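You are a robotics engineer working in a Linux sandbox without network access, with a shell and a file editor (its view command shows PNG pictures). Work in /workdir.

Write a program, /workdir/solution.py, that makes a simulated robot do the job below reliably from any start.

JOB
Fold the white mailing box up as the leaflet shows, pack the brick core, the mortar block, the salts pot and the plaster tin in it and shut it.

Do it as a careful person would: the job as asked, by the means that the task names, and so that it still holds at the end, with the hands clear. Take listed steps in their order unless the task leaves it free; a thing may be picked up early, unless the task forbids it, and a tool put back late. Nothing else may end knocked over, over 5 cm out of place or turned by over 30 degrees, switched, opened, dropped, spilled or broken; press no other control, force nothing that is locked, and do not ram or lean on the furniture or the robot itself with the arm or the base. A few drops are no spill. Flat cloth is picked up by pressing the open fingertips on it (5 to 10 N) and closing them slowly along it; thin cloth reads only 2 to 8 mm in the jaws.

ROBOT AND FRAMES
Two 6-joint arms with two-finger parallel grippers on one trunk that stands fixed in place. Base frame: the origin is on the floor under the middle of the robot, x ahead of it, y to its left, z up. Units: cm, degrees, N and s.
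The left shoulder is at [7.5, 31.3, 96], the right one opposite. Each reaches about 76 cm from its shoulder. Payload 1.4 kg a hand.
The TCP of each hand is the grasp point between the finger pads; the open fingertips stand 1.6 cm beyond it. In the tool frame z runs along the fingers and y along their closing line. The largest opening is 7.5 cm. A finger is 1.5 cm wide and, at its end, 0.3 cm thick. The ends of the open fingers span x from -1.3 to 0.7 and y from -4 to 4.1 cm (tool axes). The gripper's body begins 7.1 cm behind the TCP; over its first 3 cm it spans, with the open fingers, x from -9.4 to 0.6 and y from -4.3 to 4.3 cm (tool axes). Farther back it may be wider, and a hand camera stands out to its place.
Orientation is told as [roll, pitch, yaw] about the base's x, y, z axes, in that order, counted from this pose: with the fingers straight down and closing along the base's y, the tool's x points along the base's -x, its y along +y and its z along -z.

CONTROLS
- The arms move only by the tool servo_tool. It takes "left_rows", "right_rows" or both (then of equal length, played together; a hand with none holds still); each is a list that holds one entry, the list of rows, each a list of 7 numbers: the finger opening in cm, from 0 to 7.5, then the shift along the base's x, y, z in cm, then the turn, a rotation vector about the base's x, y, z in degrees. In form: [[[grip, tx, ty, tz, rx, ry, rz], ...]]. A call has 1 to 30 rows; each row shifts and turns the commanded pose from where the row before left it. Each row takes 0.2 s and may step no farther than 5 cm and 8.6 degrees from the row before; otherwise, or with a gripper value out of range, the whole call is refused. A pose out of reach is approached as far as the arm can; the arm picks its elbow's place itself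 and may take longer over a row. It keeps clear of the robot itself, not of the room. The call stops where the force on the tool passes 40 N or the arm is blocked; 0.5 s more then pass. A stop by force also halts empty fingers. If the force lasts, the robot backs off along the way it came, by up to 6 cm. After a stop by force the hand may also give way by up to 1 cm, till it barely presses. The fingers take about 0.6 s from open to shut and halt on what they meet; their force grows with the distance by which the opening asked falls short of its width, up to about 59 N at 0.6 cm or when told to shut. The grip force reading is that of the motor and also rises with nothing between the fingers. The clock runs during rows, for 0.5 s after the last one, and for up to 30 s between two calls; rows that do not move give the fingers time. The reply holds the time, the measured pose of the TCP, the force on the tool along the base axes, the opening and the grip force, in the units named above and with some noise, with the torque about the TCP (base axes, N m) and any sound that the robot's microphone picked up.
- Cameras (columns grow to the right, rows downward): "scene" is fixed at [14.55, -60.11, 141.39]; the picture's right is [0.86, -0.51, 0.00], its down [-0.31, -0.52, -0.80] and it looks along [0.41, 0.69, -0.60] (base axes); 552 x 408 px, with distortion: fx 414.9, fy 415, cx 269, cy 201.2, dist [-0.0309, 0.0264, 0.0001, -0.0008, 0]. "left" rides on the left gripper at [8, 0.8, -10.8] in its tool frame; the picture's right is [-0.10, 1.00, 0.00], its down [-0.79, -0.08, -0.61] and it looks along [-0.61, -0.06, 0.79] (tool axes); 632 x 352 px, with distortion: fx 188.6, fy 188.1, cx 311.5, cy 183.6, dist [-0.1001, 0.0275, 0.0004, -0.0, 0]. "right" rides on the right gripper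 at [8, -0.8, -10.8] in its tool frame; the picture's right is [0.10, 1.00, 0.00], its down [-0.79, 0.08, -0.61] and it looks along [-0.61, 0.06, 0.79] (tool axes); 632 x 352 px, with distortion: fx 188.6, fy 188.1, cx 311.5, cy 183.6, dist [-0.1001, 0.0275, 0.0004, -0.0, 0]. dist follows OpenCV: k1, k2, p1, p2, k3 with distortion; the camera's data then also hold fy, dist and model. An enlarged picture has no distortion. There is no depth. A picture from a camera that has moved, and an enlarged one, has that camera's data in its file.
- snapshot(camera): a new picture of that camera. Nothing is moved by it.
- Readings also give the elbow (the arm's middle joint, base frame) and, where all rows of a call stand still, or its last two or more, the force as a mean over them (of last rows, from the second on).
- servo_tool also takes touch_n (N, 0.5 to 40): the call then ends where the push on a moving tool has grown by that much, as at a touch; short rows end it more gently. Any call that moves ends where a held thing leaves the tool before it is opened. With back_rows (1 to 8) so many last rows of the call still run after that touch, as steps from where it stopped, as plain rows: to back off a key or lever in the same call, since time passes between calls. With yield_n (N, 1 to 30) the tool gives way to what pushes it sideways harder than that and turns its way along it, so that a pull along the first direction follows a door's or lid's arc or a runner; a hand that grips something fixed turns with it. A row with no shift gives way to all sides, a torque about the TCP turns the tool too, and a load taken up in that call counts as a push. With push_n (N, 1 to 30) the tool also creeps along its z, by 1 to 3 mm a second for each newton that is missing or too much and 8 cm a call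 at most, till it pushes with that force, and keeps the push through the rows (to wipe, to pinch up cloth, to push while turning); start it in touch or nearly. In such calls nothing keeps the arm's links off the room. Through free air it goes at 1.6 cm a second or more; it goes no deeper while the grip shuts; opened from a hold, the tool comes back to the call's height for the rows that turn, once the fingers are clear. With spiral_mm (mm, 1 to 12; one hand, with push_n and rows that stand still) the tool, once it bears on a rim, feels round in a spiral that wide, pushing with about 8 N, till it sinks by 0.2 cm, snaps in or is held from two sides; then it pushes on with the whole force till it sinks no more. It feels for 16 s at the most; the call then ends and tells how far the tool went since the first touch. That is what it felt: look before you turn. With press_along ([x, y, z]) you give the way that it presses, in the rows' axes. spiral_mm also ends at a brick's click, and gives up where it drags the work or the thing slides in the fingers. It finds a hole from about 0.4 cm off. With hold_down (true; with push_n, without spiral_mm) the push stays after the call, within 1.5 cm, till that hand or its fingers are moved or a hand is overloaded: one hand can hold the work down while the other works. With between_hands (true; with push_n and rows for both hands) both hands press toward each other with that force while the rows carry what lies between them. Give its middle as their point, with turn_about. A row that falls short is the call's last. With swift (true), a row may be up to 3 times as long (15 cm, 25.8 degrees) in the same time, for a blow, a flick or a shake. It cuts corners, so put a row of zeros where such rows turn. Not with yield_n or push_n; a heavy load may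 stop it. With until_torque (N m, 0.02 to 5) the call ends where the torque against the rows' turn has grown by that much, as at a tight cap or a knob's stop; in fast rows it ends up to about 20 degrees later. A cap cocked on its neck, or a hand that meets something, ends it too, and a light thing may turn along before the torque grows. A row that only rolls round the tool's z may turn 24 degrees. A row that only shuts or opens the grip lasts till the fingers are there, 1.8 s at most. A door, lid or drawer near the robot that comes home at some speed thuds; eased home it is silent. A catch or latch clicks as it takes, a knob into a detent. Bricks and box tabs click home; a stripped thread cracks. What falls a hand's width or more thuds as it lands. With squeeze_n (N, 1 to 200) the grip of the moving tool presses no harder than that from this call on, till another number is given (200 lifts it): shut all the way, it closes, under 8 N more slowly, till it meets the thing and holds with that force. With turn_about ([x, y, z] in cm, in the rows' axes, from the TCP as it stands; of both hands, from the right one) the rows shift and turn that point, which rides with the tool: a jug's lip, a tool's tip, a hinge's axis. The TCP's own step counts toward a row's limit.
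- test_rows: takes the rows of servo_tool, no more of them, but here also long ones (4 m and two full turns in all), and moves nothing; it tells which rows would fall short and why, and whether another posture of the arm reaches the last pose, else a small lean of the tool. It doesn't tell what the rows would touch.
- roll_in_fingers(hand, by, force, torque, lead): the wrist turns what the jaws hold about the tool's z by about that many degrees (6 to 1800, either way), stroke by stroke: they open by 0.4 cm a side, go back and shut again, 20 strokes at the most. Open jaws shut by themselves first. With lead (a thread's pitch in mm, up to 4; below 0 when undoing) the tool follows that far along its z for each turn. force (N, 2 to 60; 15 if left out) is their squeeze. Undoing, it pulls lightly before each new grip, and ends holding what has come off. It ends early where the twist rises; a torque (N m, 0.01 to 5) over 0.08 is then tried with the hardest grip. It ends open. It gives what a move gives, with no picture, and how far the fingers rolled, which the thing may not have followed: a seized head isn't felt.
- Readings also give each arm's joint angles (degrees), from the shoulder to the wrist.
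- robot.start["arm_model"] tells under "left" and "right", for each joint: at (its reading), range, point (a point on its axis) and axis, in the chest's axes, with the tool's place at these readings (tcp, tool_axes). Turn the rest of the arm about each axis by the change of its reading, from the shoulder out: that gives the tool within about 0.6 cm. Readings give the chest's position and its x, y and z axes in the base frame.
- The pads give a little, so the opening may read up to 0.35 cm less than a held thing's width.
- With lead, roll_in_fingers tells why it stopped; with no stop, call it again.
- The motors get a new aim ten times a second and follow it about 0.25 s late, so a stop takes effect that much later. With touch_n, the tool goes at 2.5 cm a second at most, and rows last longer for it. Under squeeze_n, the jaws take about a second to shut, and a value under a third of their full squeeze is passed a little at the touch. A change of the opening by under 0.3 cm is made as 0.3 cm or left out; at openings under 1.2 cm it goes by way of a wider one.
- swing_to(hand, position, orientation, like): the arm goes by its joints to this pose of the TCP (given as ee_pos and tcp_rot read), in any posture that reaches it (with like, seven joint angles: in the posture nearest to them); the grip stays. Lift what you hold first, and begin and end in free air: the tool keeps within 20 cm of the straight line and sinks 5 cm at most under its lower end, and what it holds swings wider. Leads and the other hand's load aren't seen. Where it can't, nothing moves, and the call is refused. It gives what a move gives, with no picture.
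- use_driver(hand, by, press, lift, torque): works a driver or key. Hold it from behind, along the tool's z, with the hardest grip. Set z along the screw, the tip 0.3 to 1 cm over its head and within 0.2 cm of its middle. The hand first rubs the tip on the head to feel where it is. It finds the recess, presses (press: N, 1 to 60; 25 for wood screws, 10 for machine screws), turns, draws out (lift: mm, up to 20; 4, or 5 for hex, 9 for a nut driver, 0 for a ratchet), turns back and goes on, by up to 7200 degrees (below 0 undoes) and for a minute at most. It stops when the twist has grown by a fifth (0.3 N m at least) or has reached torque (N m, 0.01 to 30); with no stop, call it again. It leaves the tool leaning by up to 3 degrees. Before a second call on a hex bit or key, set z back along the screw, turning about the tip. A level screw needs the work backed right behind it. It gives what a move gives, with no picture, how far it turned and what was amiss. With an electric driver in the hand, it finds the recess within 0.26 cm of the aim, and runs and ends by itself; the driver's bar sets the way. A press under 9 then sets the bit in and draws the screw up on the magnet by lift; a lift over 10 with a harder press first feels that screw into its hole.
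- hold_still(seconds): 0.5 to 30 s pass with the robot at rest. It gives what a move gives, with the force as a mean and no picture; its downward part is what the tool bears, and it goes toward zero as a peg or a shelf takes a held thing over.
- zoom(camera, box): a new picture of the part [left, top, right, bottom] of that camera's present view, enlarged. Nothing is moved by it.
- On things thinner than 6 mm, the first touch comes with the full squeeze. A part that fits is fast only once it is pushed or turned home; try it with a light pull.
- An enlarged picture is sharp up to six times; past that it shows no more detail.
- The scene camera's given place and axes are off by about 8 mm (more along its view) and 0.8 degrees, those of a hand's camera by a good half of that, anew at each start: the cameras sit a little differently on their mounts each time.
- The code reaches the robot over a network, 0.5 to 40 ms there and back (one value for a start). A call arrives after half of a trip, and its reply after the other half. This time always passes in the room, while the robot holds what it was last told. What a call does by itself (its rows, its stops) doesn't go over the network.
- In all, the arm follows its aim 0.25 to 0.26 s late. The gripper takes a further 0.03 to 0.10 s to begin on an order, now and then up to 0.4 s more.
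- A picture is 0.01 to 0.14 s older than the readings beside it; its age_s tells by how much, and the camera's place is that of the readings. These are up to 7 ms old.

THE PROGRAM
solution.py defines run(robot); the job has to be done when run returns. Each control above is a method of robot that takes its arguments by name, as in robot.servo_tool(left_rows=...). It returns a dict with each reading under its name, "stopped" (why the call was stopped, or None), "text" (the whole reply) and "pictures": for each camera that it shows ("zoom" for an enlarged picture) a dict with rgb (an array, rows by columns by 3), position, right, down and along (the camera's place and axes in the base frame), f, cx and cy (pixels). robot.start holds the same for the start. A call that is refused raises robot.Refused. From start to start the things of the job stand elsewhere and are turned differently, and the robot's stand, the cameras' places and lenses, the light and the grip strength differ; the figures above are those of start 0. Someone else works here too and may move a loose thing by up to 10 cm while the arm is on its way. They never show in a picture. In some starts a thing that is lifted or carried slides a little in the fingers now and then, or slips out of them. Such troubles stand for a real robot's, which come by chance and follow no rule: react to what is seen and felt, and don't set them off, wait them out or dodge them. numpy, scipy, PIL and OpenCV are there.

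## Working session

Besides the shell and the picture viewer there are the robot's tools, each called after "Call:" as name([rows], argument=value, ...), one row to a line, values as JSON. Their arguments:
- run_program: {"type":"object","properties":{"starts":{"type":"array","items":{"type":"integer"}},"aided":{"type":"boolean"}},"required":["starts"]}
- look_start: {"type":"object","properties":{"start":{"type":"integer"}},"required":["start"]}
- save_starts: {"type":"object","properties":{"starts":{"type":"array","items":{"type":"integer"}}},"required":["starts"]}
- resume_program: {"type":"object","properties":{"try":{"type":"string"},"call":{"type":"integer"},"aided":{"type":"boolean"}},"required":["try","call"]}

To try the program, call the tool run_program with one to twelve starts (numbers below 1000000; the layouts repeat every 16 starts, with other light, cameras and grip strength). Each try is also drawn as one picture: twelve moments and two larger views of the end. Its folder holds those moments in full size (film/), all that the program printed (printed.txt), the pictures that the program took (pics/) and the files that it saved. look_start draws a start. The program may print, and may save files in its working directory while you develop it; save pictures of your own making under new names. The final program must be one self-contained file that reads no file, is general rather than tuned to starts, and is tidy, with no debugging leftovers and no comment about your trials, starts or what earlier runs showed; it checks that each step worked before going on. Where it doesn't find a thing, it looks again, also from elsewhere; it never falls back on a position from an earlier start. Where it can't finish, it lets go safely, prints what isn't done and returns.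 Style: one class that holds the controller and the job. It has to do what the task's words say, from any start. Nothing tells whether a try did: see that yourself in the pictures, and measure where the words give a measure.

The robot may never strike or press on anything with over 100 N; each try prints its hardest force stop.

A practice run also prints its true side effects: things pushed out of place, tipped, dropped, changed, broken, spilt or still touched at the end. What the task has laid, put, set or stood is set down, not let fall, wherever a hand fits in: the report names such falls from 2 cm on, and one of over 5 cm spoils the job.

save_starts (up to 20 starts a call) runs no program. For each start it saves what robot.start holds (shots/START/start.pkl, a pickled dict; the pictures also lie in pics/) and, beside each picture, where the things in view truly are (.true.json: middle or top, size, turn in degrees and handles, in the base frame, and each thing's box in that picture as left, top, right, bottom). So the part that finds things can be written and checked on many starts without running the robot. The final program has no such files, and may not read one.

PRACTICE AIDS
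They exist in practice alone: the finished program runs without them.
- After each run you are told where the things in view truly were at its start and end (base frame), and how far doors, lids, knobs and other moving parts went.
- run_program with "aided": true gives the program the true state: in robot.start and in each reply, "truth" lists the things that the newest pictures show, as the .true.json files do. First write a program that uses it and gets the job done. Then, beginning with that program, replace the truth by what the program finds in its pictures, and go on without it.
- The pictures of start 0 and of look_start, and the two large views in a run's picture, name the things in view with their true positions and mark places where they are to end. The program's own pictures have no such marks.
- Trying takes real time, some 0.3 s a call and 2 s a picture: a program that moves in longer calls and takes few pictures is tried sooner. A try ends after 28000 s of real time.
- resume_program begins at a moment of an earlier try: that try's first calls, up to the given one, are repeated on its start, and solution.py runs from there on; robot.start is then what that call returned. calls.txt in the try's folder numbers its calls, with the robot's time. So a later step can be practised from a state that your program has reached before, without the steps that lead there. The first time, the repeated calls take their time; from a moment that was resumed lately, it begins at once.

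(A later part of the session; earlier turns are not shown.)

```bash
cd /workdir; cat src/c_see.py
```

```text
    # ------------------------------------------------------------ seeing

    def photograph(self, camera, close=False):
        """A new picture with the arms' readings at that time. A close one of the scene shows only the box."""
        if close and camera == "scene":
            whole = dict(self.robot.start["pictures"]["scene"], camera=camera)
            points = edges_of(self.box)[::4, None] + 4 * np.vstack([np.eye(3), -np.eye(3)])
            pixels = project(whole, *self.camera_pose(whole), points).reshape(-1, 2)
            corners = np.clip([pixels.min(0), pixels.max(0)], 0, whole["rgb"].shape[1::-1])
            picture = self.call("zoom", camera=camera, box=corners.astype(int).ravel().tolist())["pictures"]["zoom"]
        else:
            picture = self.call("snapshot", camera=camera)["pictures"][camera]
        picture = dict(picture, camera=camera, joints={hand: self.read_joints(hand) for hand in HANDS},
                       gaps={hand: self.reading[hand + "_finger_gap"] for hand in HANDS}, shake=0.3)
        if camera in HANDS:
            (eye, view), (at, axis) = stated_pose(picture), self.camera_mount[camera]
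            R = view @ axis.T
            q = arm_joints(camera, eye - R @ at, R)
            picture["joints"][camera] = q - LINK_GIVE * joint_load(camera, q, self.now[camera].force)
            picture["shake"] = 1 + length(self.now[camera].force) / 5
        return self.develop(picture)

    def develop(self, picture):
        """Add the colours against the table's, and a tint: 0 on white card in light or shade, 1 on what is brown."""
        height, width = picture["rgb"].shape[:2]
        lens = np.array([[picture["f"], 0, picture["cx"]], [0, picture.get("fy", picture["f"]), picture["cy"]], [0, 0, 1]])
        pixels = vec(*np.meshgrid(np.arange(0, width, COARSE), np.arange(0, height, COARSE))) + (COARSE - 1) / 2
        rays = cv2.undistortPoints(pixels.reshape(-1, 1, 2), lens, np.array(picture.get("dist", np.zeros(5)), float))
        rays = unit(vec(*rays[:, 0].T, 1))
        eye, view = self.camera_pose(picture)
        hidden = self.behind_arms(picture, eye, rays @ view.T).reshape(pixels.shape[:2])
        rgb = cv2.GaussianBlur(picture["rgb"].astype(np.float32), (0, 0), 0.8)
        rgb[hidden.repeat(COARSE, 0).repeat(COARSE, 1)[:height, :width]] = np.nan
        colour = np.log(rgb + 3) @ np.array([[1 / 3, 1, 1], [1 / 3, 0, -2], [1 / 3, -1, 1]], np.float32)
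        bare = (np.abs(landing(eye, rays @ view.T)[:, :2] - (52, 0)) < (24, 52)).all(1)
        table = sample_all(colour, pixels.reshape(-1, 2)[bare & np.isinf(cast(box_frames(self.box), eye, rays @ view.T))])
        table = table[np.isfinite(table[:, 0])]
        if picture["camera"] not in self.table_hue and len(table) > 500:
            warm = table[:, 1] > np.percentile(table[:, 1], 75) - 0.1
            self.table_hue[picture["camera"]] = np.median(table[warm, 1:], 0)
        hue = self.table_hue.get(picture["camera"], np.array([np.nan] * 2))
        colour -= (np.median(np.append(table[length(table[:, 1:] - hue) < 0.06, 0], 4.5)), *hue)
        colour[rgb[..., 2] > 245, 1:] = -0.29, -0.02  # what is overexposed counts as white
        tint = np.clip((colour[..., 1] + 0.24) / 0.14, 0, 1)
        return dict(picture, colour=colour, tint=tint, rays=rays, ray_tint=sample(tint, pixels).ravel())

    def camera_pose(self, picture, state=None):
        state = self.state if state is None else state
        camera = picture["camera"]
        if camera == "scene":
            eye, view = stated_pose(picture)
            return eye + state[..., SCENE][..., :3], turn(state[..., SCENE][..., 3:]) @ view
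        errors = state[..., ARM[camera]]
        p, R = self.true_pose(camera, picture["joints"][camera], errors)
        at, axis = self.camera_mount[camera]
        return p + apply(R, at + errors[..., 16:19]), R @ turn(errors[..., 19:22]) @ axis

    def behind_arms(self, picture, eye, rays):
        """Which rays pass through or close by an arm."""
        hidden = np.zeros(rays.shape[:-1], bool)
        for hand in HANDS:
            balls = self.balls(self.true_links(hand, picture["joints"][hand]), picture["gaps"][hand]) - eye
            own = hand == picture["camera"]
            shown = (LINK == 3) & ~CAMERA_BALLS & (FROM_TIP < 12) if own else LINK >= 0
            radius = RADIUS[shown] + (0.7 if own else 1.0 + 0.06 * FROM_TIP[shown])
            along = np.maximum(rays @ balls[shown].T, 0)
            hidden |= (dot(balls[shown], balls[shown]) - along ** 2 < radius ** 2).any(-1)
        return hidden

    def on_bare_table(self, eye, rays):
        """Which rays would meet nothing but the table if the box weren't there."""
        spots = landing(eye, rays)
        return ((spots[..., 0] > self.nearest - 7) & (np.abs(spots[..., 1]) < 55)
                & ((spots - self.leaflet[1]) @ self.leaflet[0][:, 0] < -1))

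    def outline(self, picture, eye, view, frames, which=slice(None)):
        """Where the picture should show the card against the table, or a brown cut edge."""
        owner = EDGE_OWNER[which]
        points = apply(frames[0][owner], EDGE_POINTS[which]) + frames[1][owner]
        outward, normal, sight = apply(frames[0][owner], EDGE_OUTWARD[which]), frames[0][owner, :, 2], unit(points - eye)
        away = unit(np.cross(np.cross(outward, normal), sight))
        away *= np.where(dot(away, outward) < 0, -1, 1)[:, None]
        pixels = project(picture, eye, view, points)
        size = 0.05 / (length(project(picture, eye, view, points + 0.05 * away) - pixels) + 1e-9)
        far = cast(frames, eye, unit(points + times(np.outer((0, -1, 1), 2 * size + 0.25), away) - eye))
        (inside, outside), bare = np.isfinite(far[1:]), self.on_bare_table(eye, sight)
        brown = FLUTED[which] & (dot(outward, sight) < -0.3)
        rise, fall = inside & (brown | bare & ~outside), outside & (brown | bare & ~inside)
        half = HALF * np.abs(dot(away, normal))
        half = np.where(rise & fall, np.maximum(half, 0.8 * size), np.where(brown, half, -half))
        keep = (rise | fall) & (far[0] > length(points - eye) - 0.1) & (size < 0.6)
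        keep &= np.isfinite(sample(picture["tint"], pixels))
        return Outline(*(part[keep] for part in (points, away, size, owner, rise * 1.0, fall * 1.0, half)))

    @staticmethod
    def contrast(picture, eye, view, edge, marks, span):
        """How clearly the tint changes as the outline says, at these distances from it."""
        at = marks + np.stack([-edge.half - span, -edge.half + span, edge.half - span, edge.half + span])[..., None]
        tint = sample(picture["tint"], project(picture, eye, view, edge.points[:, None] + times(at, edge.away[:, None])))
        rise, fall = np.array([edge.rise, edge.fall])[..., None] / (edge.rise + edge.fall)[:, None]
        return np.nan_to_num(rise * (tint[1] - tint[0]) + fall * (tint[2] - tint[3]))

    def edge_rows(self, picture, state, jolt, shrink):
        """Find the outline near where the state puts it: offsets, their slopes in the state, reach, panels."""
        steps = np.vstack([state, state + 1e-3 * np.eye(len(state))[:BOX.start]])
        eyes, views = self.camera_pose(picture, steps)
        spins = np.vstack([np.radians(rotvec(views[1:] @ views[0].T)) / 1e-3, np.zeros((3, 3)), np.radians(np.eye(3))])
        shifts = np.vstack([(eyes[1:] - eyes[0]) / 1e-3, np.eye(3), np.zeros((3, 3))])
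        eye, view = eyes[0] + jolt[:3], turn(jolt[3:]) @ views[0]
        frames = box_frames(state[BOX])
        points, away, size, owner, *_ = edge = self.outline(picture, eye, view, frames)
        by_camera = -(away @ shifts.T + np.cross(points - eye, away) @ spins.T)
        hinges = apply(frames[0], np.array([[*p.hinge, 0] for p in PANELS.values()])) + frames[1]
        folds = apply(frames[0], np.cross([[*p.outward, 0] for p in PANELS.values()], UP))
        whole = turn(UP, state[BOX][5])
        by_pose = np.radians(np.cross(points - state[BOX][:3], away) @ whole)
        by_crease = np.radians(dot(np.cross(folds, points[:, None] - hinges), away[:, None])) * MOVES[owner]
        slopes = np.hstack([by_camera[:, :-6], away, by_pose, by_crease, by_camera[:, -6:]])
        doubt = np.sqrt(dot(slopes[:, :-6] @ self.spread, slopes[:, :-6]) + slopes[:, -6:] ** 2 @ shake(picture) ** 2) / size
        reach = np.maximum(np.minimum(2.5 * doubt, 36) * shrink, 3)
        marks = np.linspace(-1, 1, 49) * (reach * size)[:, None]
        contrast = self.contrast(picture, eye, view, edge, marks, np.maximum(0.8, reach / 20) * size)
        best = (contrast * np.exp(-0.5 * np.linspace(-1, 1, 49) ** 2)).argmax(1)
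        rows = np.arange(len(best))
        found = (contrast[rows, best] > 0.18) & (best > 0) & (best < 48)
        return marks[rows, best], slopes, reach, size, found, owner

    def fit(self, pictures):
        """Refine the whole state on the card's outline."""
        count = len(self.state)
        size_all = count + 6 * len(pictures)
        prior = np.zeros((size_all, size_all))
        prior[:count, :count] = np.linalg.inv(self.spread)
        prior[count:, count:] = np.diag(np.concatenate([shake(picture) for picture in pictures]) ** -2.0)
        change = np.zeros(size_all)
        for shrink in (1, 1, 0.7, 0.5, 0.35, 0.25, 0.15, 0.1, 0, 0):
            parts = []
            for i, picture in enumerate(pictures):
                own = slice(count + 6 * i, count + 6 * i + 6)
                offset, slopes, *rest = self.edge_rows(picture, self.state + change[:count], change[own], shrink)
                wide = np.zeros((len(offset), size_all))
                wide[:, :count], wide[:, own] = slopes[:, :count], slopes[:, count:]
                parts.append((offset, wide, *rest))
            offset, slopes, reach, size, found, owner = (np.concatenate(part) for part in zip(*parts))
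            noise = np.hypot(reach * size / 5, 0.05)
            step = np.zeros(size_all)
            for _ in range(5):
                weight = found / (1 + ((offset - slopes @ step) / noise) ** 2) / (2.5 * noise) ** 2
                known = prior + slopes.T @ (slopes * weight[:, None])
                step = np.linalg.solve(known, slopes.T @ (weight * offset) - prior @ change)
            change += step
        matched = found & (np.abs(offset - slopes @ step) < 1.2 * size + 0.1)
        hits, misses = (np.bincount(owner[which], minlength=len(NAMES)) for which in (matched, ~matched))
        return Belief(self.state + change[:count], np.linalg.inv(known)[:count, :count], hits, misses)

    def match(self, views, pivot, ranges, count):
        """The shift and turn with which some weighted points pick up the most of their pictures' maps."""
        poses = [self.camera_pose(picture) for picture, *_ in views]

        def cost(a):
            R, offset = slid(pivot, vec(a["x"], a["y"], 0), a["turn"])
            return -sum(np.nan_to_num(sample(image, project(picture, *pose, points @ inverse(R) + offset[:, None])))
                        @ weights for (picture, image, points, weights), pose in zip(views, poses))

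        worst, best = self.search(cost, dict(zip(("x", "y", "turn"), ranges)), count, 7, [(0, 0, 0)], 0.02)
        return -worst, vec(best["x"], best["y"], 0), best["turn"]

    def locate(self, pictures, shift, heading, count):
        """Find the box within these bounds of where it was, by the contrast across its silhouette."""
        views, depths = [], np.array([-3, -1, 1, 3]) * (0.25 + shift / 25)
        for picture in pictures:
            edge = self.outline(picture, *self.camera_pose(picture), box_frames(self.box))
            rim = np.flatnonzero((edge.rise > edge.fall) & (edge.size < 0.3))[::5]
            points = edge.points[rim, None] + times(depths, edge.away[rim, None])
            views.append((picture, picture["tint"] - 0.5, points.reshape(-1, 3), np.tile(np.sign(depths), len(rim))))
        score, shift, angle = self.match(views, self.box, [(-shift, shift)] * 2 + [(-heading, heading)], count)
        self.box[POSE] += *shift[:2], angle
        return score

    def scan(self, pictures, name, angles):
        """How well the pictures agree with each of these angles of a crease, in about square cm."""
        moving = moved_by(name)
        states = [box_frames(self.folded(**{name: angle})) for angle in angles]
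        swept = np.concatenate([edges_of(self.folded(**{name: angle}))[moving[EDGE_OWNER]] for angle in angles[::4]])
        middle = (swept.min(0) + swept.max(0)) / 2
        scores = np.zeros(len(angles))
        for picture in pictures:
            eye, view = self.camera_pose(picture)
            rays, tint = picture["rays"] @ view.T, picture["ray_tint"]
            keep = np.isfinite(tint) & (length(np.cross(middle - eye, rays)) < length(swept - middle).max() + 1)
            keep[keep] = np.isinf(cast(states[0], eye, rays[keep], np.flatnonzero(~moving)))
            area = (COARSE * length(middle - eye) / picture["f"]) ** 2 * picture["rays"][:, 2] ** 3
            gain = (area * ((1 - tint) * self.on_bare_table(eye, rays) - tint))[keep]
            for i, frames in enumerate(states):
                scores[i] += gain @ np.isfinite(cast(frames, eye, rays[keep], np.flatnonzero(moving)))
                edge = self.outline(picture, eye, view, frames, FLUTED)
                clear = self.contrast(picture, eye, view, edge, np.array([-0.15, 0, 0.15]), 1.2 * edge.size).max(1)
                scores[i] += (np.minimum(clear, 0.6) - 0.2) @ (edge.rise * edge.fall) * 2
        return scores

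    @staticmethod
    def whiteness(picture):
        bright, warm, _ = np.moveaxis(picture["colour"], -1, 0)
        return np.clip(4 * bright - 1, 0, 1) * np.clip(-10 * warm - 0.5, 0, 1) - 0.5

    def find_card(self, picture):
        """Find the flat card anywhere on the table. Tells whether it was found."""
        points = grid(np.arange(-18, 19, 2.0), np.arange(-22, 36, 2.0), TABLE)
        views = [(picture, self.whiteness(picture), points, np.where(panel_at(points) < 0, -1.0, 1.0))]
        _, shift, heading = max((self.match(views, TABLE * UP, [(25, 65), (-20, 20), (first, first + 60)], 200)
                                 for first in range(-180, 180, 60)), key=lambda found: found[0])
        for index, value, doubt in ((0, shift[0], 1.5), (1, shift[1], 1.5), (5, heading, 3)):
            self.expect(index, value, doubt)
        self.nearest = shift[0] - 8
        fit = self.fit([picture])
        self.note("card", fit.hits.sum(), fit.misses.sum())
        if fit.hits.sum() < max(120, 2.5 * fit.misses.sum()):
            return False
        self.state, self.spread = fit[:2]
        return True

    def find_leaflet(self, picture):
        """Find the leaflet on its stand behind the card. Tells whether it was found."""
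        slope, top = unit(np.array(LEAFLET) * (1, 0, 1)), np.hypot(*LEAFLET[::2])
        plan = grid(np.linspace(-1, 1, 9), np.linspace(-1, 1, 9))
        plan = plan[np.abs(plan).max(1) == 1]
        depths = np.array([-3, -1, -0.4, 0.4, 1, 3])
        points = plan * (LEAFLET[1], top / 2) + times(depths[:, None], np.trunc(plan))
        points = times(points[..., 0], Y) + times(points[..., 1] + top / 2, slope) + TABLE * UP
        views = [(picture, self.whiteness(picture), points.reshape(-1, 3), -np.sign(depths).repeat(len(plan)))]
        score, shift, heading = self.match(views, TABLE * UP, [(self.box[0] + 15, self.box[0] + 42), (-25, 25), (-25, 25)], 600)
        self.note("leaflet", score)
        if score < 40:
            return False
        self.leaflet = turn(UP, heading), shift + TABLE * UP
        return True

    def find_sample(self, picture, name, middle=(48, 0), reach=(30, 56)):
        """Find a sample near a point by the colour of its top and the contrast at its rims. Tells whether it was found."""
        (width, height), around = SIZES[name], np.arange(7.5, 360, 15)
        facing = np.round(around / 90) * 90 if name in SQUARE else around
        eye, view = self.camera_pose(picture)

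        def colour(points):
            return sample_all(picture["colour"], project(picture, eye, view, points))

        def cost(a, span=0.2):
            top, heading = vec(a["x"], a["y"], TABLE + height), a["heading"][:, None]
            normal = vec(cos(heading + facing), sin(heading + facing), 0)
            spokes = times(width / 2 / cos(around - facing), vec(cos(heading + around), sin(heading + around), 0))
            rims = top[:, None] + spokes - times(np.array([0, height])[:, None, None], UP)
            probe = times(np.maximum(span, 1.2 * length(top - eye) / picture["f"])[:, None], normal)
            step = np.tanh(np.nan_to_num(length((colour(rims + probe) - colour(rims - probe)) / (0.4, 0.2, 0.15))))
            near = dot(normal, rims[1] - eye) < 0
            sharp = np.where(near, (step[0] + step[1]) / 2, step[0]).mean(1)
            wrong = (colour(top[:, None] + 0.72 * spokes) - COLOURS[name]) / (0.35 * np.abs(COLOURS[name]) + (0.2, 0.04, 0.03))
            alike = np.nan_to_num(np.exp(-dot(wrong, wrong) / 2)).mean(1)
            open_view = cast(box_frames(self.box), eye, unit(top - eye)) > length(top - eye)
            return -sharp * np.minimum(2 * alike, 0.7 + 0.3 * alike) * open_view * (self.leaflet_room(top) > 1)

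        ranges = {"x": middle[0] + np.array([-1, 1]) * reach[0], "y": middle[1] + np.array([-1, 1]) * reach[1],
                  "heading": (-50, 50)}
        seeds = grid(np.arange(*ranges["x"], 1.2), np.arange(*ranges["y"], 1.2), 0)
        best = seeds[cost(dict(zip(ranges, seeds.T)), 0.8).argmin()]
        worst, best = self.search(cost, {**ranges, "x": best[0] + np.array([-2, 2]), "y": best[1] + np.array([-2, 2])}, 200, 6, finest=0.1)
        self.note("sample", name, picture["camera"], -worst, best)
        if worst > -0.5:
            return False
        self.places[name], self.headings[name] = vec(best["x"], best["y"], TABLE + height / 2), best["heading"]
        return True

    def doubt(self, shift=0.0, heading=0.0, **creases):
        """Admit that the box may have slid, turned or folded."""
        for index, amount in [(0, shift), (1, shift), (5, heading)] + [(CREASE[n], a) for n, a in creases.items()]:
            self.spread[BOX.start + index, BOX.start + index] += amount ** 2

    def expect(self, index, value, doubt):
        """Set one value of the box's state anew, given by its index or its crease's name."""
        i = BOX.start + CREASE.get(index, index)
        self.state[i] = value
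        self.spread[i, :] = self.spread[:, i] = 0
        self.spread[i, i] = doubt ** 2

    def interpret(self, pictures, guesses):
        """The belief that explains the pictures best, starting from guesses at some creases, the likeliest first."""
        prior = self.state.copy(), self.spread.copy()

        def consider(angles, doubt, pose=None, moved=False):
            self.state, self.spread = prior[0].copy(), prior[1].copy()
            for name, angle in angles.items():
                self.expect(name, angle, doubt * (2 if "ear" in name and angle < 0 else 1))
            if pose is not None:
                self.box[POSE] = pose
                self.doubt(0.7, 2)
            if moved:
                self.locate(pictures, 13, 30, 400)
                self.locate(pictures, 2, 6, 150)
            return self.fit(pictures)

        def better(old, new):
            return max(old, new, key=lambda fit: 0.3 * fit.hits.sum() - fit.misses.sum() + 10 * (fit is old))

        best = consider(guesses[0], 3)
        for guess in guesses:
            if any(amiss(best, moved_by(name), 0.3) for name in guess):
                best = better(best, consider(guess, 8))
        for guess in guesses:
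            if amiss(best, CARD, 0.6):
                best = better(best, consider(guess, 5, prior[0][BOX][POSE], True))
        for name in NAMES:
            if name in guesses[0] and name != "top" and amiss(best, moved_by(name), 0.5):
                self.state = best.state.copy()
                angles = np.arange(0 if PANELS[name].parent == "base" else -42, 140, 6)
                found = {other: self.angle(other) for other in guesses[0]}
                found[name] = angles[self.scan(pictures, name, angles).argmax()]
                best = better(best, consider(found, 5, self.box[POSE]))
        self.state, self.spread = prior
        return best

    def look(self, cameras=CAMERAS):
        """Refine the state before a move. If the pictures don't fit, look for the box with all cameras."""
        pictures = [self.photograph(camera, True) for camera in cameras]
        belief, pose = self.fit(pictures), self.box[POSE]
        if amiss(belief, CARD, 0.6):
            pictures += [self.photograph(camera) for camera in CAMERAS if camera not in cameras]
            belief = self.interpret(pictures, [{}])
        self.adopt(belief)
        if (np.abs(self.box[POSE] - pose) > (2, 2, 7)).any():
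            raise Setback("the box isn't where it was")

    def adopt(self, belief):
        if not amiss(belief, CARD, 1.5):
            self.state, self.spread = belief[:2]

    def check(self, angles=(), shares=(1, 0.5, 0)):
        """See how far the creases have gone towards these angles. The first of them has to be seen well."""
        angles = dict(angles)
        if self.clicks >= 2:
            angles = {name: angle for name, angle in angles.items() if name not in LOCKED}
            for name, angle in LOCKED.items():
                self.expect(name, angle, 0.7)
        guesses = [{name: share * angle + (1 - share) * self.angle(name) for name, angle in angles.items()}
                   for share in (shares if angles else (0,))]
        main = moved_by(next(iter(angles), "base"))
        flat = box_frames(self.box)[0][:, 2, 2] > 0.995
        self.doubt(**{NAMES[k]: 0.5 if flat[k] else 2 for k in CARD[1:] if self.clicks < 2 or NAMES[k] not in LOCKED})
        for attempt in range(4):
            if attempt:
                self.peer(main, attempt)
            self.doubt(0.5, 2)
            belief = self.interpret([self.photograph(camera, True) for camera in CAMERAS], guesses)
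            self.adopt(belief)
            self.note("seen", belief, main)
            if belief.hits[main].sum() >= 15 and not amiss(belief, main, 0.6) and not amiss(belief, CARD, 0.7):
                return
        if amiss(belief, CARD, 1.5):
            raise Unfinished("the box can't be made out")

    @contextmanager
    def folding(self, **angles):
        """After a move, whether it went well or not, check how far some creases have gone towards these angles."""
        shares = 1, 0.5, 0
        try:
            yield
        except Setback as setback:
            self.note("setback", setback)
            self.let_go()
            shares = shares[::-1]
        self.check(angles, shares)
```

```bash
cd /workdir; cat src/d_ways.py
```

```text
    # ------------------------------------------------------------ families of hand paths

    def angle(self, name):
        return self.box[CREASE[name]]

    def on_card(self, name, u, v, box=None):
        R, origin = box_frames(self.box if box is None else box)
        return origin[NAMES.index(name)] + apply(R[NAMES.index(name)], vec(u, v, HALF))

    def hinge(self, name, box=None):
        """A crease's middle, its direction, and the panel's outward and inner directions at any angle."""
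        box = (self.box if box is None else box).copy()
        box[CREASE[name]] = 0
        R, origin = (part[NAMES.index(name)] for part in box_frames(box))
        out, up = R @ (*PANELS[name].outward, 0), R[:, 2]
        return (origin + R @ (*PANELS[name].hinge, 0), np.cross(up, out),
                lambda a: times(cos(a), out) + times(sin(a), up),
                lambda a: times(cos(a), up) - times(sin(a), out))

    def pressing(self, us, vs, force, brace=(0, 0)):
        """Press the box's floor down on the table with the open fingertips, braced against a push along it."""
        def build(a):
            R = turn(UP, a["heading"]) @ DOWN @ turn(Y, a["lean"])
            p = self.on_card("base", a["u"], a["v"]) - TIP * R[..., 2] + times(0.65 * np.abs(R[..., 2, 0]), UP)
            back = unit(2 * UP - R[..., 2])
            ways = [Way(p + 7.5 * back, R, 6.0), Way(p + 0.8 * back, R, 6.0, step=2, touch=("base",)),
                    Way(p, R, 6.0, times(a["effort"], push), step=0.6, touch=("base",))]
            return ways, (a["lean"] / 70) ** 2 + 8 * (1 - a["effort"])

        push = turn(UP, self.box[5]) @ (*brace, -force)
        return build, dict(u=us, v=vs, heading=(-180, 180), lean=(-45, 28), effort=(0.8, 1))

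    def chain(self, name):
        """The widths of the panels from a wall's crease to its free edge, and their slopes against the first."""
        if name == "front":
            return np.array([5.48, 0.63, 5.32]), np.cumsum([0, self.angle("top"), self.angle("inner")])
        return np.array([5.47]), np.zeros(1)

    def prying(self, side):
        """Lift a wall off the table by the friction of one fingertip against its edge."""
        def build(a):
            middle, along, out, inner = self.hinge(side)

            def way(t, beyond=0.0, rise=0.0, lifting=0.0, share=0.0, **more):
                aim = 84 + 0.6 * t
                facing = axes(np.cross(inner(aim), -out(aim)), inner(aim), -out(aim)) @ turn(Y, a["slant"])
                p = middle + times(a["place"], along) + (5.47 + beyond) * out(t)
                p = p + times(0.65 * np.abs(sin(a["slant"])) - HALF + 0.03 + rise, inner(t))
                return Way(p - apply(facing, (0, -2, TIP)), facing @ turn(UP, 180 * (a["flip"] > 0)), 4,
                           lifting * inner(t) - 9.3 * share * out(t), **more)

            ways = [way(0, 0.6, 5), way(0, 0.6, 0.7, step=2), way(0, 0.6, 0, -5, step=0.3),
                    way(0, 0.6, 0, -5, 0.6), way(0, 0, 0, -3, 1, step=0.25)]
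            ways += [way(t, 0, 0, 4.5 * min(t / 15, 1), np.interp(t, (25, 45), (1, 0.7)), step=0.8,
                         box=self.folded(**{side: t}), touch=NAMES) for t in np.linspace(0, 50, 7)[1:]]
            ways += [ways[-1]._replace(p=ways[-1].p + 1.0 * out(50), force=NONE)]
            ways += [ways[-1]._replace(p=ways[-1].p + 2 * out(50) + 3 * UP, step=2)]
            return ways, (a["slant"] / 35) ** 2 + (a["place"] / 12) ** 2

        return build, dict(place=(-4.5, 4.5), slant=(-35, 35), flip=(-1, 1))

    def pushing(self, name, places, angle, moment, deep=2.0, last_depth=2.0):
        """Fold a raised wall on: the shut fingers lift its edge and then slide down behind it."""
        def build(a):
            middle, along, out, inner = self.hinge(name)
            first, (spans, bends) = self.angle(name), self.chain(name)
            radius, ahead = length(spans @ out(bends)), atan(spans @ sin(bends), spans @ cos(bends))
            twist = turn(Y, a["slant"]) @ turn(UP, a["spin"])
            flat = np.abs(cos(a["spin"]))
            ways = []
            plain = min(angle, 135)
            for t in [*np.linspace(first, plain, 3 + int((plain - first) / 10)), *np.arange(angle, plain, -4)[::-1]]:
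                chord, slope = t + ahead, t + bends[-1]
                aim = 90 - a["lean"] + a["follow"] * (t - first) / (angle - first)
                R = axes(np.cross(inner(aim), -out(aim)), inner(aim), -out(aim)) @ twist
                steep = aim + 10 * flat - slope
                lowest = 0.65 * np.abs(R[..., 2, 0]) + 0.3 * np.abs(R[..., 2, 1])
                room = np.clip(radius * sin(min(first + ahead, 60)) - 0.5, 0.6, deep)
                depth = np.interp(steep, (-5, 25), (last_depth, room))
                depth = np.minimum(depth, radius * sin(min(chord, 60)) - 0.1 - lowest)
                touching = np.maximum(aim, slope)
                proud = 0.65 * np.abs(dot(R[..., 0], inner(touching))) + 0.3 * np.abs(dot(R[..., 1], inner(touching)))
                tip = middle + times(a["place"], along) + radius * out(chord) - times(depth, out(touching))
                tip = tip - times(HALF + proud + 0.12 * depth * flat * (steep > 5), inner(touching))
                bite = np.tan(np.radians(np.clip(steep - 25, 0, 60)))
                lever = radius - depth * (steep < 0)
                force = times(moment * np.interp(t, (45, 90, 135, 150), (1, 0.72, 0.72, 2.4)) / lever,
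                              inner(chord) - times(bite + np.interp(t, (55, 85, 135, 152), (0, 0.15, 0.25, 0.2)), out(chord)))
                riding = {n: -3 * max(t - 136, 0) for n in NAMES if "ear" in n and PANELS[n].parent == name and t > 135}
                ways.append(Way(tip - TIP * R[..., 2], R, 0, force, step=0.7, box=self.folded(**{name: t}, **riding),
                                touch=(name, "top", "inner")[:len(spans)], loose=times(steep < 5, out(slope))))
            clear = ways[0]._replace(p=ways[0].p + 1.0 * out(0), force=NONE, step=2)
            ways = [clear._replace(p=clear.p - 5 * clear.R[..., 2], touch=()), clear, ways[0]._replace(force=NONE)] + ways
            sprung = max(0.55 * angle, first)
            back = min(ways[3:], key=lambda way: abs(way.box[CREASE[name]] - sprung))
            ways.append(back._replace(p=back.p - 0.7 * inner(sprung) + 0.7 * UP, force=NONE, step=1))
            ways.append(ways[-1]._replace(p=ways[-1].p + 5 * UP, step=2.5))
            heel = dot(apply(R, (-0.7, 0, -0.7)), inner(angle))
            return ways, ((a["slant"] / 70) ** 2 + ((a["lean"] - 25) / 45) ** 2 + ((aim - 100) / 70) ** 2
                          + ((a["place"] - np.mean(places)) / 15) ** 2 + (angle > 120) * unease(-8 * (heel + 0.35)))

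        return build, dict(place=places, slant=(-45, 45), spin=(-10, 190), lean=(-10, 35), follow=(-20, 50))

    def gripping(self, name, us, vs, headings, stages, force=NONE, wide=4.0, spare=()):
        """Pinch a panel and take it through these states of the box. The heading is the fingers' on the flat card."""
        def build(a):
            boxes = stages()
            z = vec(cos(a["heading"]), sin(a["heading"]), 0)
            y = times(np.sign(a["flip"] + 1e-9), UP)
            grasp, at = axes(np.cross(y, z), y, z), vec(a["u"], a["v"], 0) - TIP * z

            def way(box, gap, back=0.0, **more):
                R, origin = (part[NAMES.index(name)] for part in box_frames(box))
                return Way(origin + apply(R, at - back * z), R @ grasp, gap, box=box, touch=(name,) + spare, **more)

            ways = [way(boxes[0], wide, 6.5), way(boxes[0], wide, step=1.5), way(boxes[0], 0, step=1)]
            ways += [way(box, 0, force=force, step=1.5) for box in boxes[1:]]
            ways += [way(boxes[-1], 0), way(boxes[-1], 2.5, step=1), way(boxes[-1], 2.5, 6.5, step=2)]
            return ways, ((a["heading"] - np.mean(headings)) / 70) ** 2 + ((a["u"] - np.mean(us)) / 10) ** 2

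        return build, dict(u=us, v=vs, heading=headings, flip=(-1, 1))

    def handling(self, stages, force=NONE):
        """Take the tray through these states by its double wall."""
        return self.gripping("front", (-5, 5), (-10.2, -10.2), (55, 125), stages, force, spare=("top", "inner"))

    def towing(self, side, stages):
        """Take the box through these states by a side wall."""
        s = PANELS[side].outward[0]
        return self.gripping(side, (13.2 * s, 13.2 * s), (-4, 4), (55 + 90 * s, 125 + 90 * s), stages)

    def clamping(self):
        """Hold the tray down by its double wall."""
        build, ranges = self.handling(lambda: [self.box] * 2, -8 * UP)

        def hold(a):
            ways, dislike = build(a)
            return ways[:4], dislike

        return hold, ranges

    def tipped(self, crease, angle):
        """States of the box as a crease is bent by tipping the tray up about it and setting it down again."""
        def state(by, bent):
            box = self.folded(**{crease: max(by, bent)})
            box[3] -= by * PANELS[crease].outward[1]
            box[:3] += self.hinge(crease)[0] - self.hinge(crease, box)[0]
            return box

        return ([state(t, self.angle(crease)) for t in np.linspace(0, angle, 9)]
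                + [state(t, 0.55 * angle) for t in np.linspace(angle, 0, 5)[1:]])

    def bowing(self, side):
        """Tip the tray forward by the front end of a side wall."""
        s = PANELS[side].outward[0]
        return self.gripping(side, sorted((12.0 * s, 12.4 * s)), (-5.5, -4), sorted((90 + 75 * s, 90 + 135 * s)),
                             lambda: self.tipped("front", 56), -11 * UP)

    def winging(self, name, raised, angle=157):
        """Roll a wing over on to the lid, which is held higher by so much."""
        def stages():
            first, back, flap = max(self.angle(name), 25), self.angle("back"), self.angle("flap")
            boxes = [self.folded(**{name: first})]
            boxes += [self.folded(back=back + raised, flap=flap + min(0, 120 - t), **{name: t})
                      for t in [*np.linspace(first, angle, 6), 120, 94]]
            return boxes + [self.folded(back=back + 4, **{name: 94})]

        s = PANELS[name].outward[0]
        return self.gripping(name, sorted((13.1 * s, 13.6 * s)), (23.4, 23.9), (-125 - 15 * s, -55 - 15 * s), stages,
                             wide=6.5, spare=("flap", "lid"))

    def flapping(self, raised, angle=113):
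        """Bend the flap only so far that it will still press against the front wall from inside."""
        def stages():
            back = self.angle("back")
            first, last = self.box, self.folded(back=back + raised, flap=angle)
            return [first + t * (last - first) for t in np.linspace(0, 1, 7)] + [
                self.folded(back=back + by, flap=t) for by, t in ((raised, 85), (9, 69), (-1, 67))]

        return self.gripping("flap", (-6, 6), (30, 30.4), (-145, -35), stages)

    def viewing(self, hand, target, heights, shunned=()):
        """Hold the camera over a point, with the wrist unlike it was before."""
        def build(a):
            R = turn(vec(a["about x"], a["about y"], 0)) @ turn(UP, a["heading"]) @ DOWN
            p = target + vec(a["x"], a["y"] * np.sign(MOUNT[hand][1]), a["z"])
            at, axis = self.camera_mount[hand]
            facing = dot(apply(R, unit(axis[:, 2] - 0.25 * axis[:, 1])), unit(target - p - apply(R, at)))
            joints = arm_joints(hand, p, R)
            alike = sum(np.exp(-length((joints[..., 3:] - wrist) / (25, 25, 60)) ** 2 / 2) for wrist in shunned)
            return [Way(p, R, self.now[hand].gap)], alike + 3 * (1 - facing) + np.maximum(42 - joints[..., 2], 0) / 10

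        return build, {"x": (-14, 6), "y": (-5, 16), "z": heights, "about x": (-35, 35), "about y": (-35, 35),
                       "heading": (-180, 180)}

    def carrying(self, name, spot):
        """Take a sample from where it is and set it down on this spot of the box's floor."""
        place, heading = self.places[name], self.headings[name]

        def build(a):
            askew = ((a["heading"] - heading + 45) % 90 - 45) * (name in SQUARE)
            wide = SIZES[name][0] * (cos(askew) + np.abs(sin(askew))) + 1.4
            R = turn(UP, a["heading"]) @ DOWN @ turn(Y, a["lean"])
            turned = turn(UP, a["turn"]) @ R
            take = np.append(place[:2], TABLE + 2.0) + 0 * R[..., 2]
            at = vec(spot[0] + a["u"], spot[1] + a["v"])
            put = self.on_card("base", at[..., 0], at[..., 1]) + 2.0 * UP
            ways = [Way(take + 4 * UP - 3 * R[..., 2], R, OPEN), Way(take, R, OPEN, step=1.5, touch=(name,)),
                    Way(take, R, 0, touch=(name,)), Way(take + 3 * UP, R, 0, step=1.5, touch=(name,))]
            ways = [way._replace(fixed=True) for way in ways]
            ways += [Way(put + 7 * UP, turned, 0), Way(put + 1 * UP, turned, wide, step=1.5),
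                     Way(put, turned, wide, -3 * UP, step=0.5), Way(put + 8 * UP, turned, wide, step=2)]
            return ways, ((a["lean"] / 50) ** 2 + (a["turn"] / 300) ** 2 + (askew / 15) ** 2 + (a["u"] ** 2 + a["v"] ** 2) / 4
                          + sum(unease(3 * (length(at - other) - 5.2)) for other in self.packed.values()))

        return build, dict(heading=(-180, 180), lean=(-50, 35), turn=(-150, 150), u=(-0.6, 0.6), v=(-0.4, 0.8))

    def seating(self):
        """Pinch the double wall and rock inwards, which shears the inner wall down into its slots."""
        def build(a):
            middle, along, out, inner = self.hinge("front")
            tip = middle + times(a["place"], along) + 3.7 * out(90) + 0.3 * inner(90)

            def way(aim, gap, rise=0.0, **more):
                R = axes(np.cross(inner(aim), -out(aim)), inner(aim), -out(aim)) @ turn(Y, a["slant"])
                return Way(tip + rise * UP - TIP * R[..., 2], R @ turn(UP, 180 * (a["flip"] > 0)), gap,
                           touch=("front", "top", "inner"), **more)

            ways = [way(90, 3.5, 6), way(90, 1.6, step=1), way(90, 0, step=0.5)]
            ways += [way(aim, 0, force=-10 * UP, step=0.5) for aim in (90, 105, 120)]
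            return ways + [way(110, 3.5, step=1), way(110, 3.5, 6)], (a["slant"] / 30) ** 2 + (a["place"] / 6) ** 2

        return build, dict(place=(-4, 4), slant=(-25, 25), flip=(-1, 1))

    def poking(self, name, angle):
        """Swing an ear in with the shut fingers, low down, so that its wall is hardly pushed."""
        def build(a):
            middle, along, out, inner = self.hinge(name)
            first = self.box[CREASE[name]]
            along = along * np.sign(along[2])
            finger = BALLS[FROM_TIP < 4.3, 1:4] - (0, 0, TIP)
            ways, dislike = [], (a["about x"] ** 2 + a["about y"] ** 2) / 60 ** 2
            for t in np.linspace(first, angle, 10):
                heading = a["heading"] + a["follow"] * (t - first) * np.cross(out(0), inner(0))[2]
                R = turn(vec(a["about x"], a["about y"], 0)) @ turn(UP, heading) @ DOWN
                facing = unit(inner(t) * (1, 1, 0))
                proud = dot(apply(R[..., None, :, :], finger), facing) + RADIUS[FROM_TIP < 4.3]
                shank, proud = proud.max(-1), proud[..., finger[:, 2] > -1.2].max(-1)
                dislike = dislike + np.maximum(shank - 1.1, 0) / 4 + (t < 55) * np.maximum(shank - proud - 0.1, 0)
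                p = middle - np.interp(t, (50, 90), (1.85, 1.3)) * along + 4.4 * out(t) - times(proud + HALF, facing)
                ways.append(Way(p - TIP * R[..., 2], R, 0, np.interp(t, (30, 90), (1.7, 1.1)) * facing, step=0.9,
                                box=self.folded(**{name: t}), touch=(name,)))
            clear = ways[0]._replace(p=ways[0].p - (1.4 + 4 * length(along[:2])) * unit(inner(first) * (1, 1, 0)),
                                     force=NONE, step=2, touch=())
            ways = [clear._replace(p=clear.p + 5.5 * UP), clear] + ways
            back = min(ways[2:], key=lambda way: abs(way.box[CREASE[name]] - 0.6 * angle))
            ways.append(back._replace(p=back.p - 1.2 * inner(0.6 * angle), force=NONE, step=1))
            ways.append(ways[-1]._replace(p=ways[-1].p + 5.5 * UP, step=2.5))
            return ways, dislike

        return build, {"about x": (-35, 35), "about y": (-35, 35), "heading": (-180, 180), "follow": (0, 0.8)}

    def rolling(self):
        """Tip the inner wall over with one finger and squeeze it home against the other, right down at the floor."""
        def build(a):
            middle, along, out, inner = self.hinge("front")
            first, bent = self.angle("front"), self.angle("top") + self.angle("inner")
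            foot = middle + times(a["place"], along)

            def way(tip, finger, aim, gap, force, front, top, t):
                facing = axes(np.cross(inner(aim), -out(aim)), inner(aim), -out(aim)) @ turn(Y, a["slant"])
                return Way(tip - apply(facing, (0, finger * gap / 2, TIP)), facing @ turn(UP, 180 * (a["flip"] > 0)), gap, force,
                           step=0.6, box=self.folded(front=front, top=top, inner=t - top), touch=("front", "top", "inner"))

            # A wall that already overhangs the ears is first stood up from behind, or it would drag them along.
            overhangs = bent > 80
            if overhangs:
                ways = [way(foot + 3.9 * out(front) - 0.25 * inner(front), -1, aim, gap, force * inner(front), front,
                            self.angle("top"), bent)
                        for front, aim, gap, force in ((first, 57, OPEN, 0.5), (first / 2 + 44, 60, OPEN, 2), (89, 65, 6.2, 3.5))]
                clear = ways[0]._replace(p=ways[0].p - 0.7 * inner(first), force=NONE, step=2)
                hover, stages = clear.p + 6 * out(first), [(89, bent + 4, 3)]
            else:
                ways, stages = [], [(first, bent, 0.5), (first / 2 + 43, bent + 2, 1)]
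            stages += [stage for stage in ((92, 8, 2), (94, 25, 3.3), (93, 45, 3.5), (91, 65, 3.5), (89, 80, 4), (88, 88, 4.5),
                                           (88, 100, 5.5), (88, 112, 6), (88, 122, 6), (89, 132, 6), (90, 145, 6), (90, 157, 6),
                                           (90, 180, 6)) if stage[1] > bent + 5]
            for front, t, force in stages:
                top = min(0.8 * t, 85)
                crest = foot + 5.48 * out(front) + 0.63 * out(front + top)
                reach = np.interp(t, (112, 145, 157, 180), (3.8, 5.2, 5.3, 4.9))
                tip = crest + reach * out(front + t) - (HALF + 0.3 * max(cos(t), 0)) * inner(front + t)
                slack = np.interp(t, (120, 160), (0.3 if overhangs else 1.0, 0))
                ways.append(way(tip + times(0.65 * np.abs(sin(a["slant"])) * sin(min(t, 90)), UP), 1,
                                90 - np.interp(t, (0, 80), (1, 0)) * (a["lean"] - 24) - np.interp(t, (80, 122, 132, 157), (24, 22, 19, 0)),
                                0.9 + reach * sin(t) + slack if overhangs or t > 115 else OPEN,
                                force * inner(min(front + t + 13 * (t > 75), 197)), front, top, t))
            if not overhangs:
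                clear = ways[0]._replace(p=ways[0].p + 2.5 * out(0), force=NONE, step=2)
                hover = clear.p + 4 * UP
            ways = [clear._replace(p=hover, touch=()), clear] + ways
            ways.append(ways[-1]._replace(gap=3.0, force=NONE))
            ways.append(ways[-1]._replace(p=ways[-1].p + 8 * UP, step=2))
            return ways, (a["slant"] / 28) ** 2 + ((a["lean"] - 25) / 40) ** 2 + (a["place"] / 10) ** 2

        return build, dict(place=(-5, 5), slant=(-30, 30), flip=(-1, 1), lean=(10, 35))

    def shutting_stages(self):
        """States of the box as the lid is swept over (9), the flap tucked in (8) and the lid pressed home (3)."""
        first, flap = self.angle("back") + self.angle("lid"), self.angle("flap")
        stages = [(t, flap) for t in (*np.linspace(first, max(first, 90), 5), *np.linspace(max(first, 90), 150, 5)[1:])]
        stages += [(150, flap)] * 3 + [(150, flap + 15), (149, 100), (150, 116), (159, 114), (167, 110)]
        stages += [(170, 96), (176, 92), (181, 90)]
        return [self.folded(back=max(min(t, 90) - self.angle("lid") * (t < 90), self.angle("back")),
                            lid=max(t - 90, self.angle("lid")), flap=folded) for t, folded in stages]

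    def closing(self):
        """Sweep the lid over with one finger and press it home, while the other finger backs the box."""
        def build(a):
            boxes = self.shutting_stages()
            along, out, inner = self.hinge("back")[1:]
            first = self.angle("back") + self.angle("lid")
            start = np.clip((19.8 * sin(min(first, 60)) - 1) / 0.85, 1, 5)
            ways = []
            for i, box in enumerate(boxes):
                t = box[CREASE["back"]] + box[CREASE["lid"]]
                depth = np.interp(t, (first, first + 25), (0, -0.8)) + start + np.interp(t, (90, 135), (0, 9.6 - start))
                aim = np.interp(t, (30, 70), (1, 0)) * (38 - a["lean"]) + np.interp(i, (6, 8, 9, 10, 14, 19), (52, 74, 74, 52, 52, 64))
                facing = axes(np.cross(inner(aim), -out(aim)), inner(aim), -out(aim)) @ turn(Y, a["slant"])
                touching = np.maximum(t, aim + 11)
                tip = self.on_card("lid", a["place"], 27.46, box) - HALF * inner(t) - times(depth, out(touching))
                proud = 0.65 * np.abs(sin(a["slant"])) * sin(touching - aim) + 0.3 * np.abs(cos(touching - aim))
                tip = tip - times(HALF + proud, inner(touching))
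                behind = (self.on_card("back", 0, 12, box) - tip) @ out(0) + 0.35 + 0.4 * np.abs(sin(a["slant"]))
                gap = 0 if i < 9 else OPEN if i < 11 else behind / sin(aim)
                ways.append(Way(tip - apply(facing, vec(0, gap / 2, TIP)), facing @ turn(UP, 180 * (a["flip"] > 0)), gap,
                                np.interp(t, (90, 135, 152, 168, 181), (1.2, 2, 2.5, 4.5, 9)) * inner(t)
                                - np.interp(i, (11, 14, 17, 19), (0, 2, 2, 0)) * out(0), step=1,
                                box=box, touch=("lid", "flap", "back", "back ear+", "back ear-")))
            clear = ways[0]._replace(p=ways[0].p + 1.5 * out(0), force=NONE, step=2)
            ways = [clear._replace(p=clear.p - 7 * clear.R[..., 2]), clear, ways[0]._replace(force=NONE)] + ways
            ways.append(ways[-1]._replace(p=ways[-1].p + 1 * UP + 0.7 * out(0), force=NONE, step=0.25))
            ways.append(ways[-1]._replace(p=ways[-1].p + 6 * UP + 5 * out(0), step=2))
            return ways, (a["slant"] / 40) ** 2 + ((a["lean"] - 45) / 30) ** 2 + (a["place"] / 5) ** 2

        return build, dict(place=(-4, 4), slant=(-30, 30), flip=(-1, 1), lean=(35, 55))

    def tucking(self):
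        """Keep the box from sliding while its lid is swept over, then push the flap in behind the front wall."""
        def build(a):
            boxes = self.shutting_stages()
            middle, along, out, inner = self.hinge("front")
            aim = a["aim"]
            R = axes(np.cross(inner(aim), -out(aim)), inner(aim), -out(aim)) @ turn(Y, a["slant"])
            R = R @ turn(UP, 180 * (a["flip"] > 0))

            def against(point, normal, box, room=0.0, force=NONE, **more):
                proud = np.abs(normal @ R) @ (0.65, 0.3, 0)
                return Way(point + times(2 * HALF + proud + room, normal) - TIP * R[..., 2], R, 0, force,
                           box=box, touch=("front", "inner", "top", "flap"), **more)

            def on_flap(box, *more):
                trailing = box.copy()
                trailing[CREASE["lid"]] -= np.clip(box[CREASE["back"]] + box[CREASE["lid"]] - 150, 0, 4)
                root, low = (self.on_card("flap", 0, v, trailing) for v in (27.46, 30.5))
                share = np.clip((root[2] - TABLE - 6.9) / (root[2] - low[2]), 0.2, 1)
                normal = -box_frames(trailing)[0][NAMES.index("flap")][:, 2]
                return against(root + share * (low - root) + self.on_card("base", a["place"], 0) - self.on_card("base", 0, 0), normal, box, *more, step=0.6)

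            wall = self.on_card("front", a["place"], -9.7)
            ways = [against(wall + 6 * UP, out(0), None, 2), against(wall, out(0), None, 1.5, step=2)]
            ways += [against(wall, out(0), box, step=0.4) for box in boxes[:1] + boxes[:9]]
            ways += [against(wall + 4 * UP, out(0), boxes[9], 3.5, step=2), on_flap(boxes[10], 1.5), on_flap(boxes[11])]
            ways += [on_flap(box, 0, -force * out(0)) for box, force in zip(boxes[12:18], (1.5, 3, 3.5, 3.5, 3.5, 2))]
            ways += [against(wall + 6 * UP, out(0), box, room, step=1) for box, room in zip(boxes[18:], (1.5, 3))]
            ways += [ways[-1], ways[-1]._replace(p=ways[-1].p + 3 * UP, step=2)]
            return ways, (a["place"] / 4) ** 2 + (a["slant"] / 60) ** 2 + ((aim - 48) / 30) ** 2

        return build, dict(place=(-3, 3), aim=(35, 60), slant=(-40, 40), flip=(-1, 1))
```

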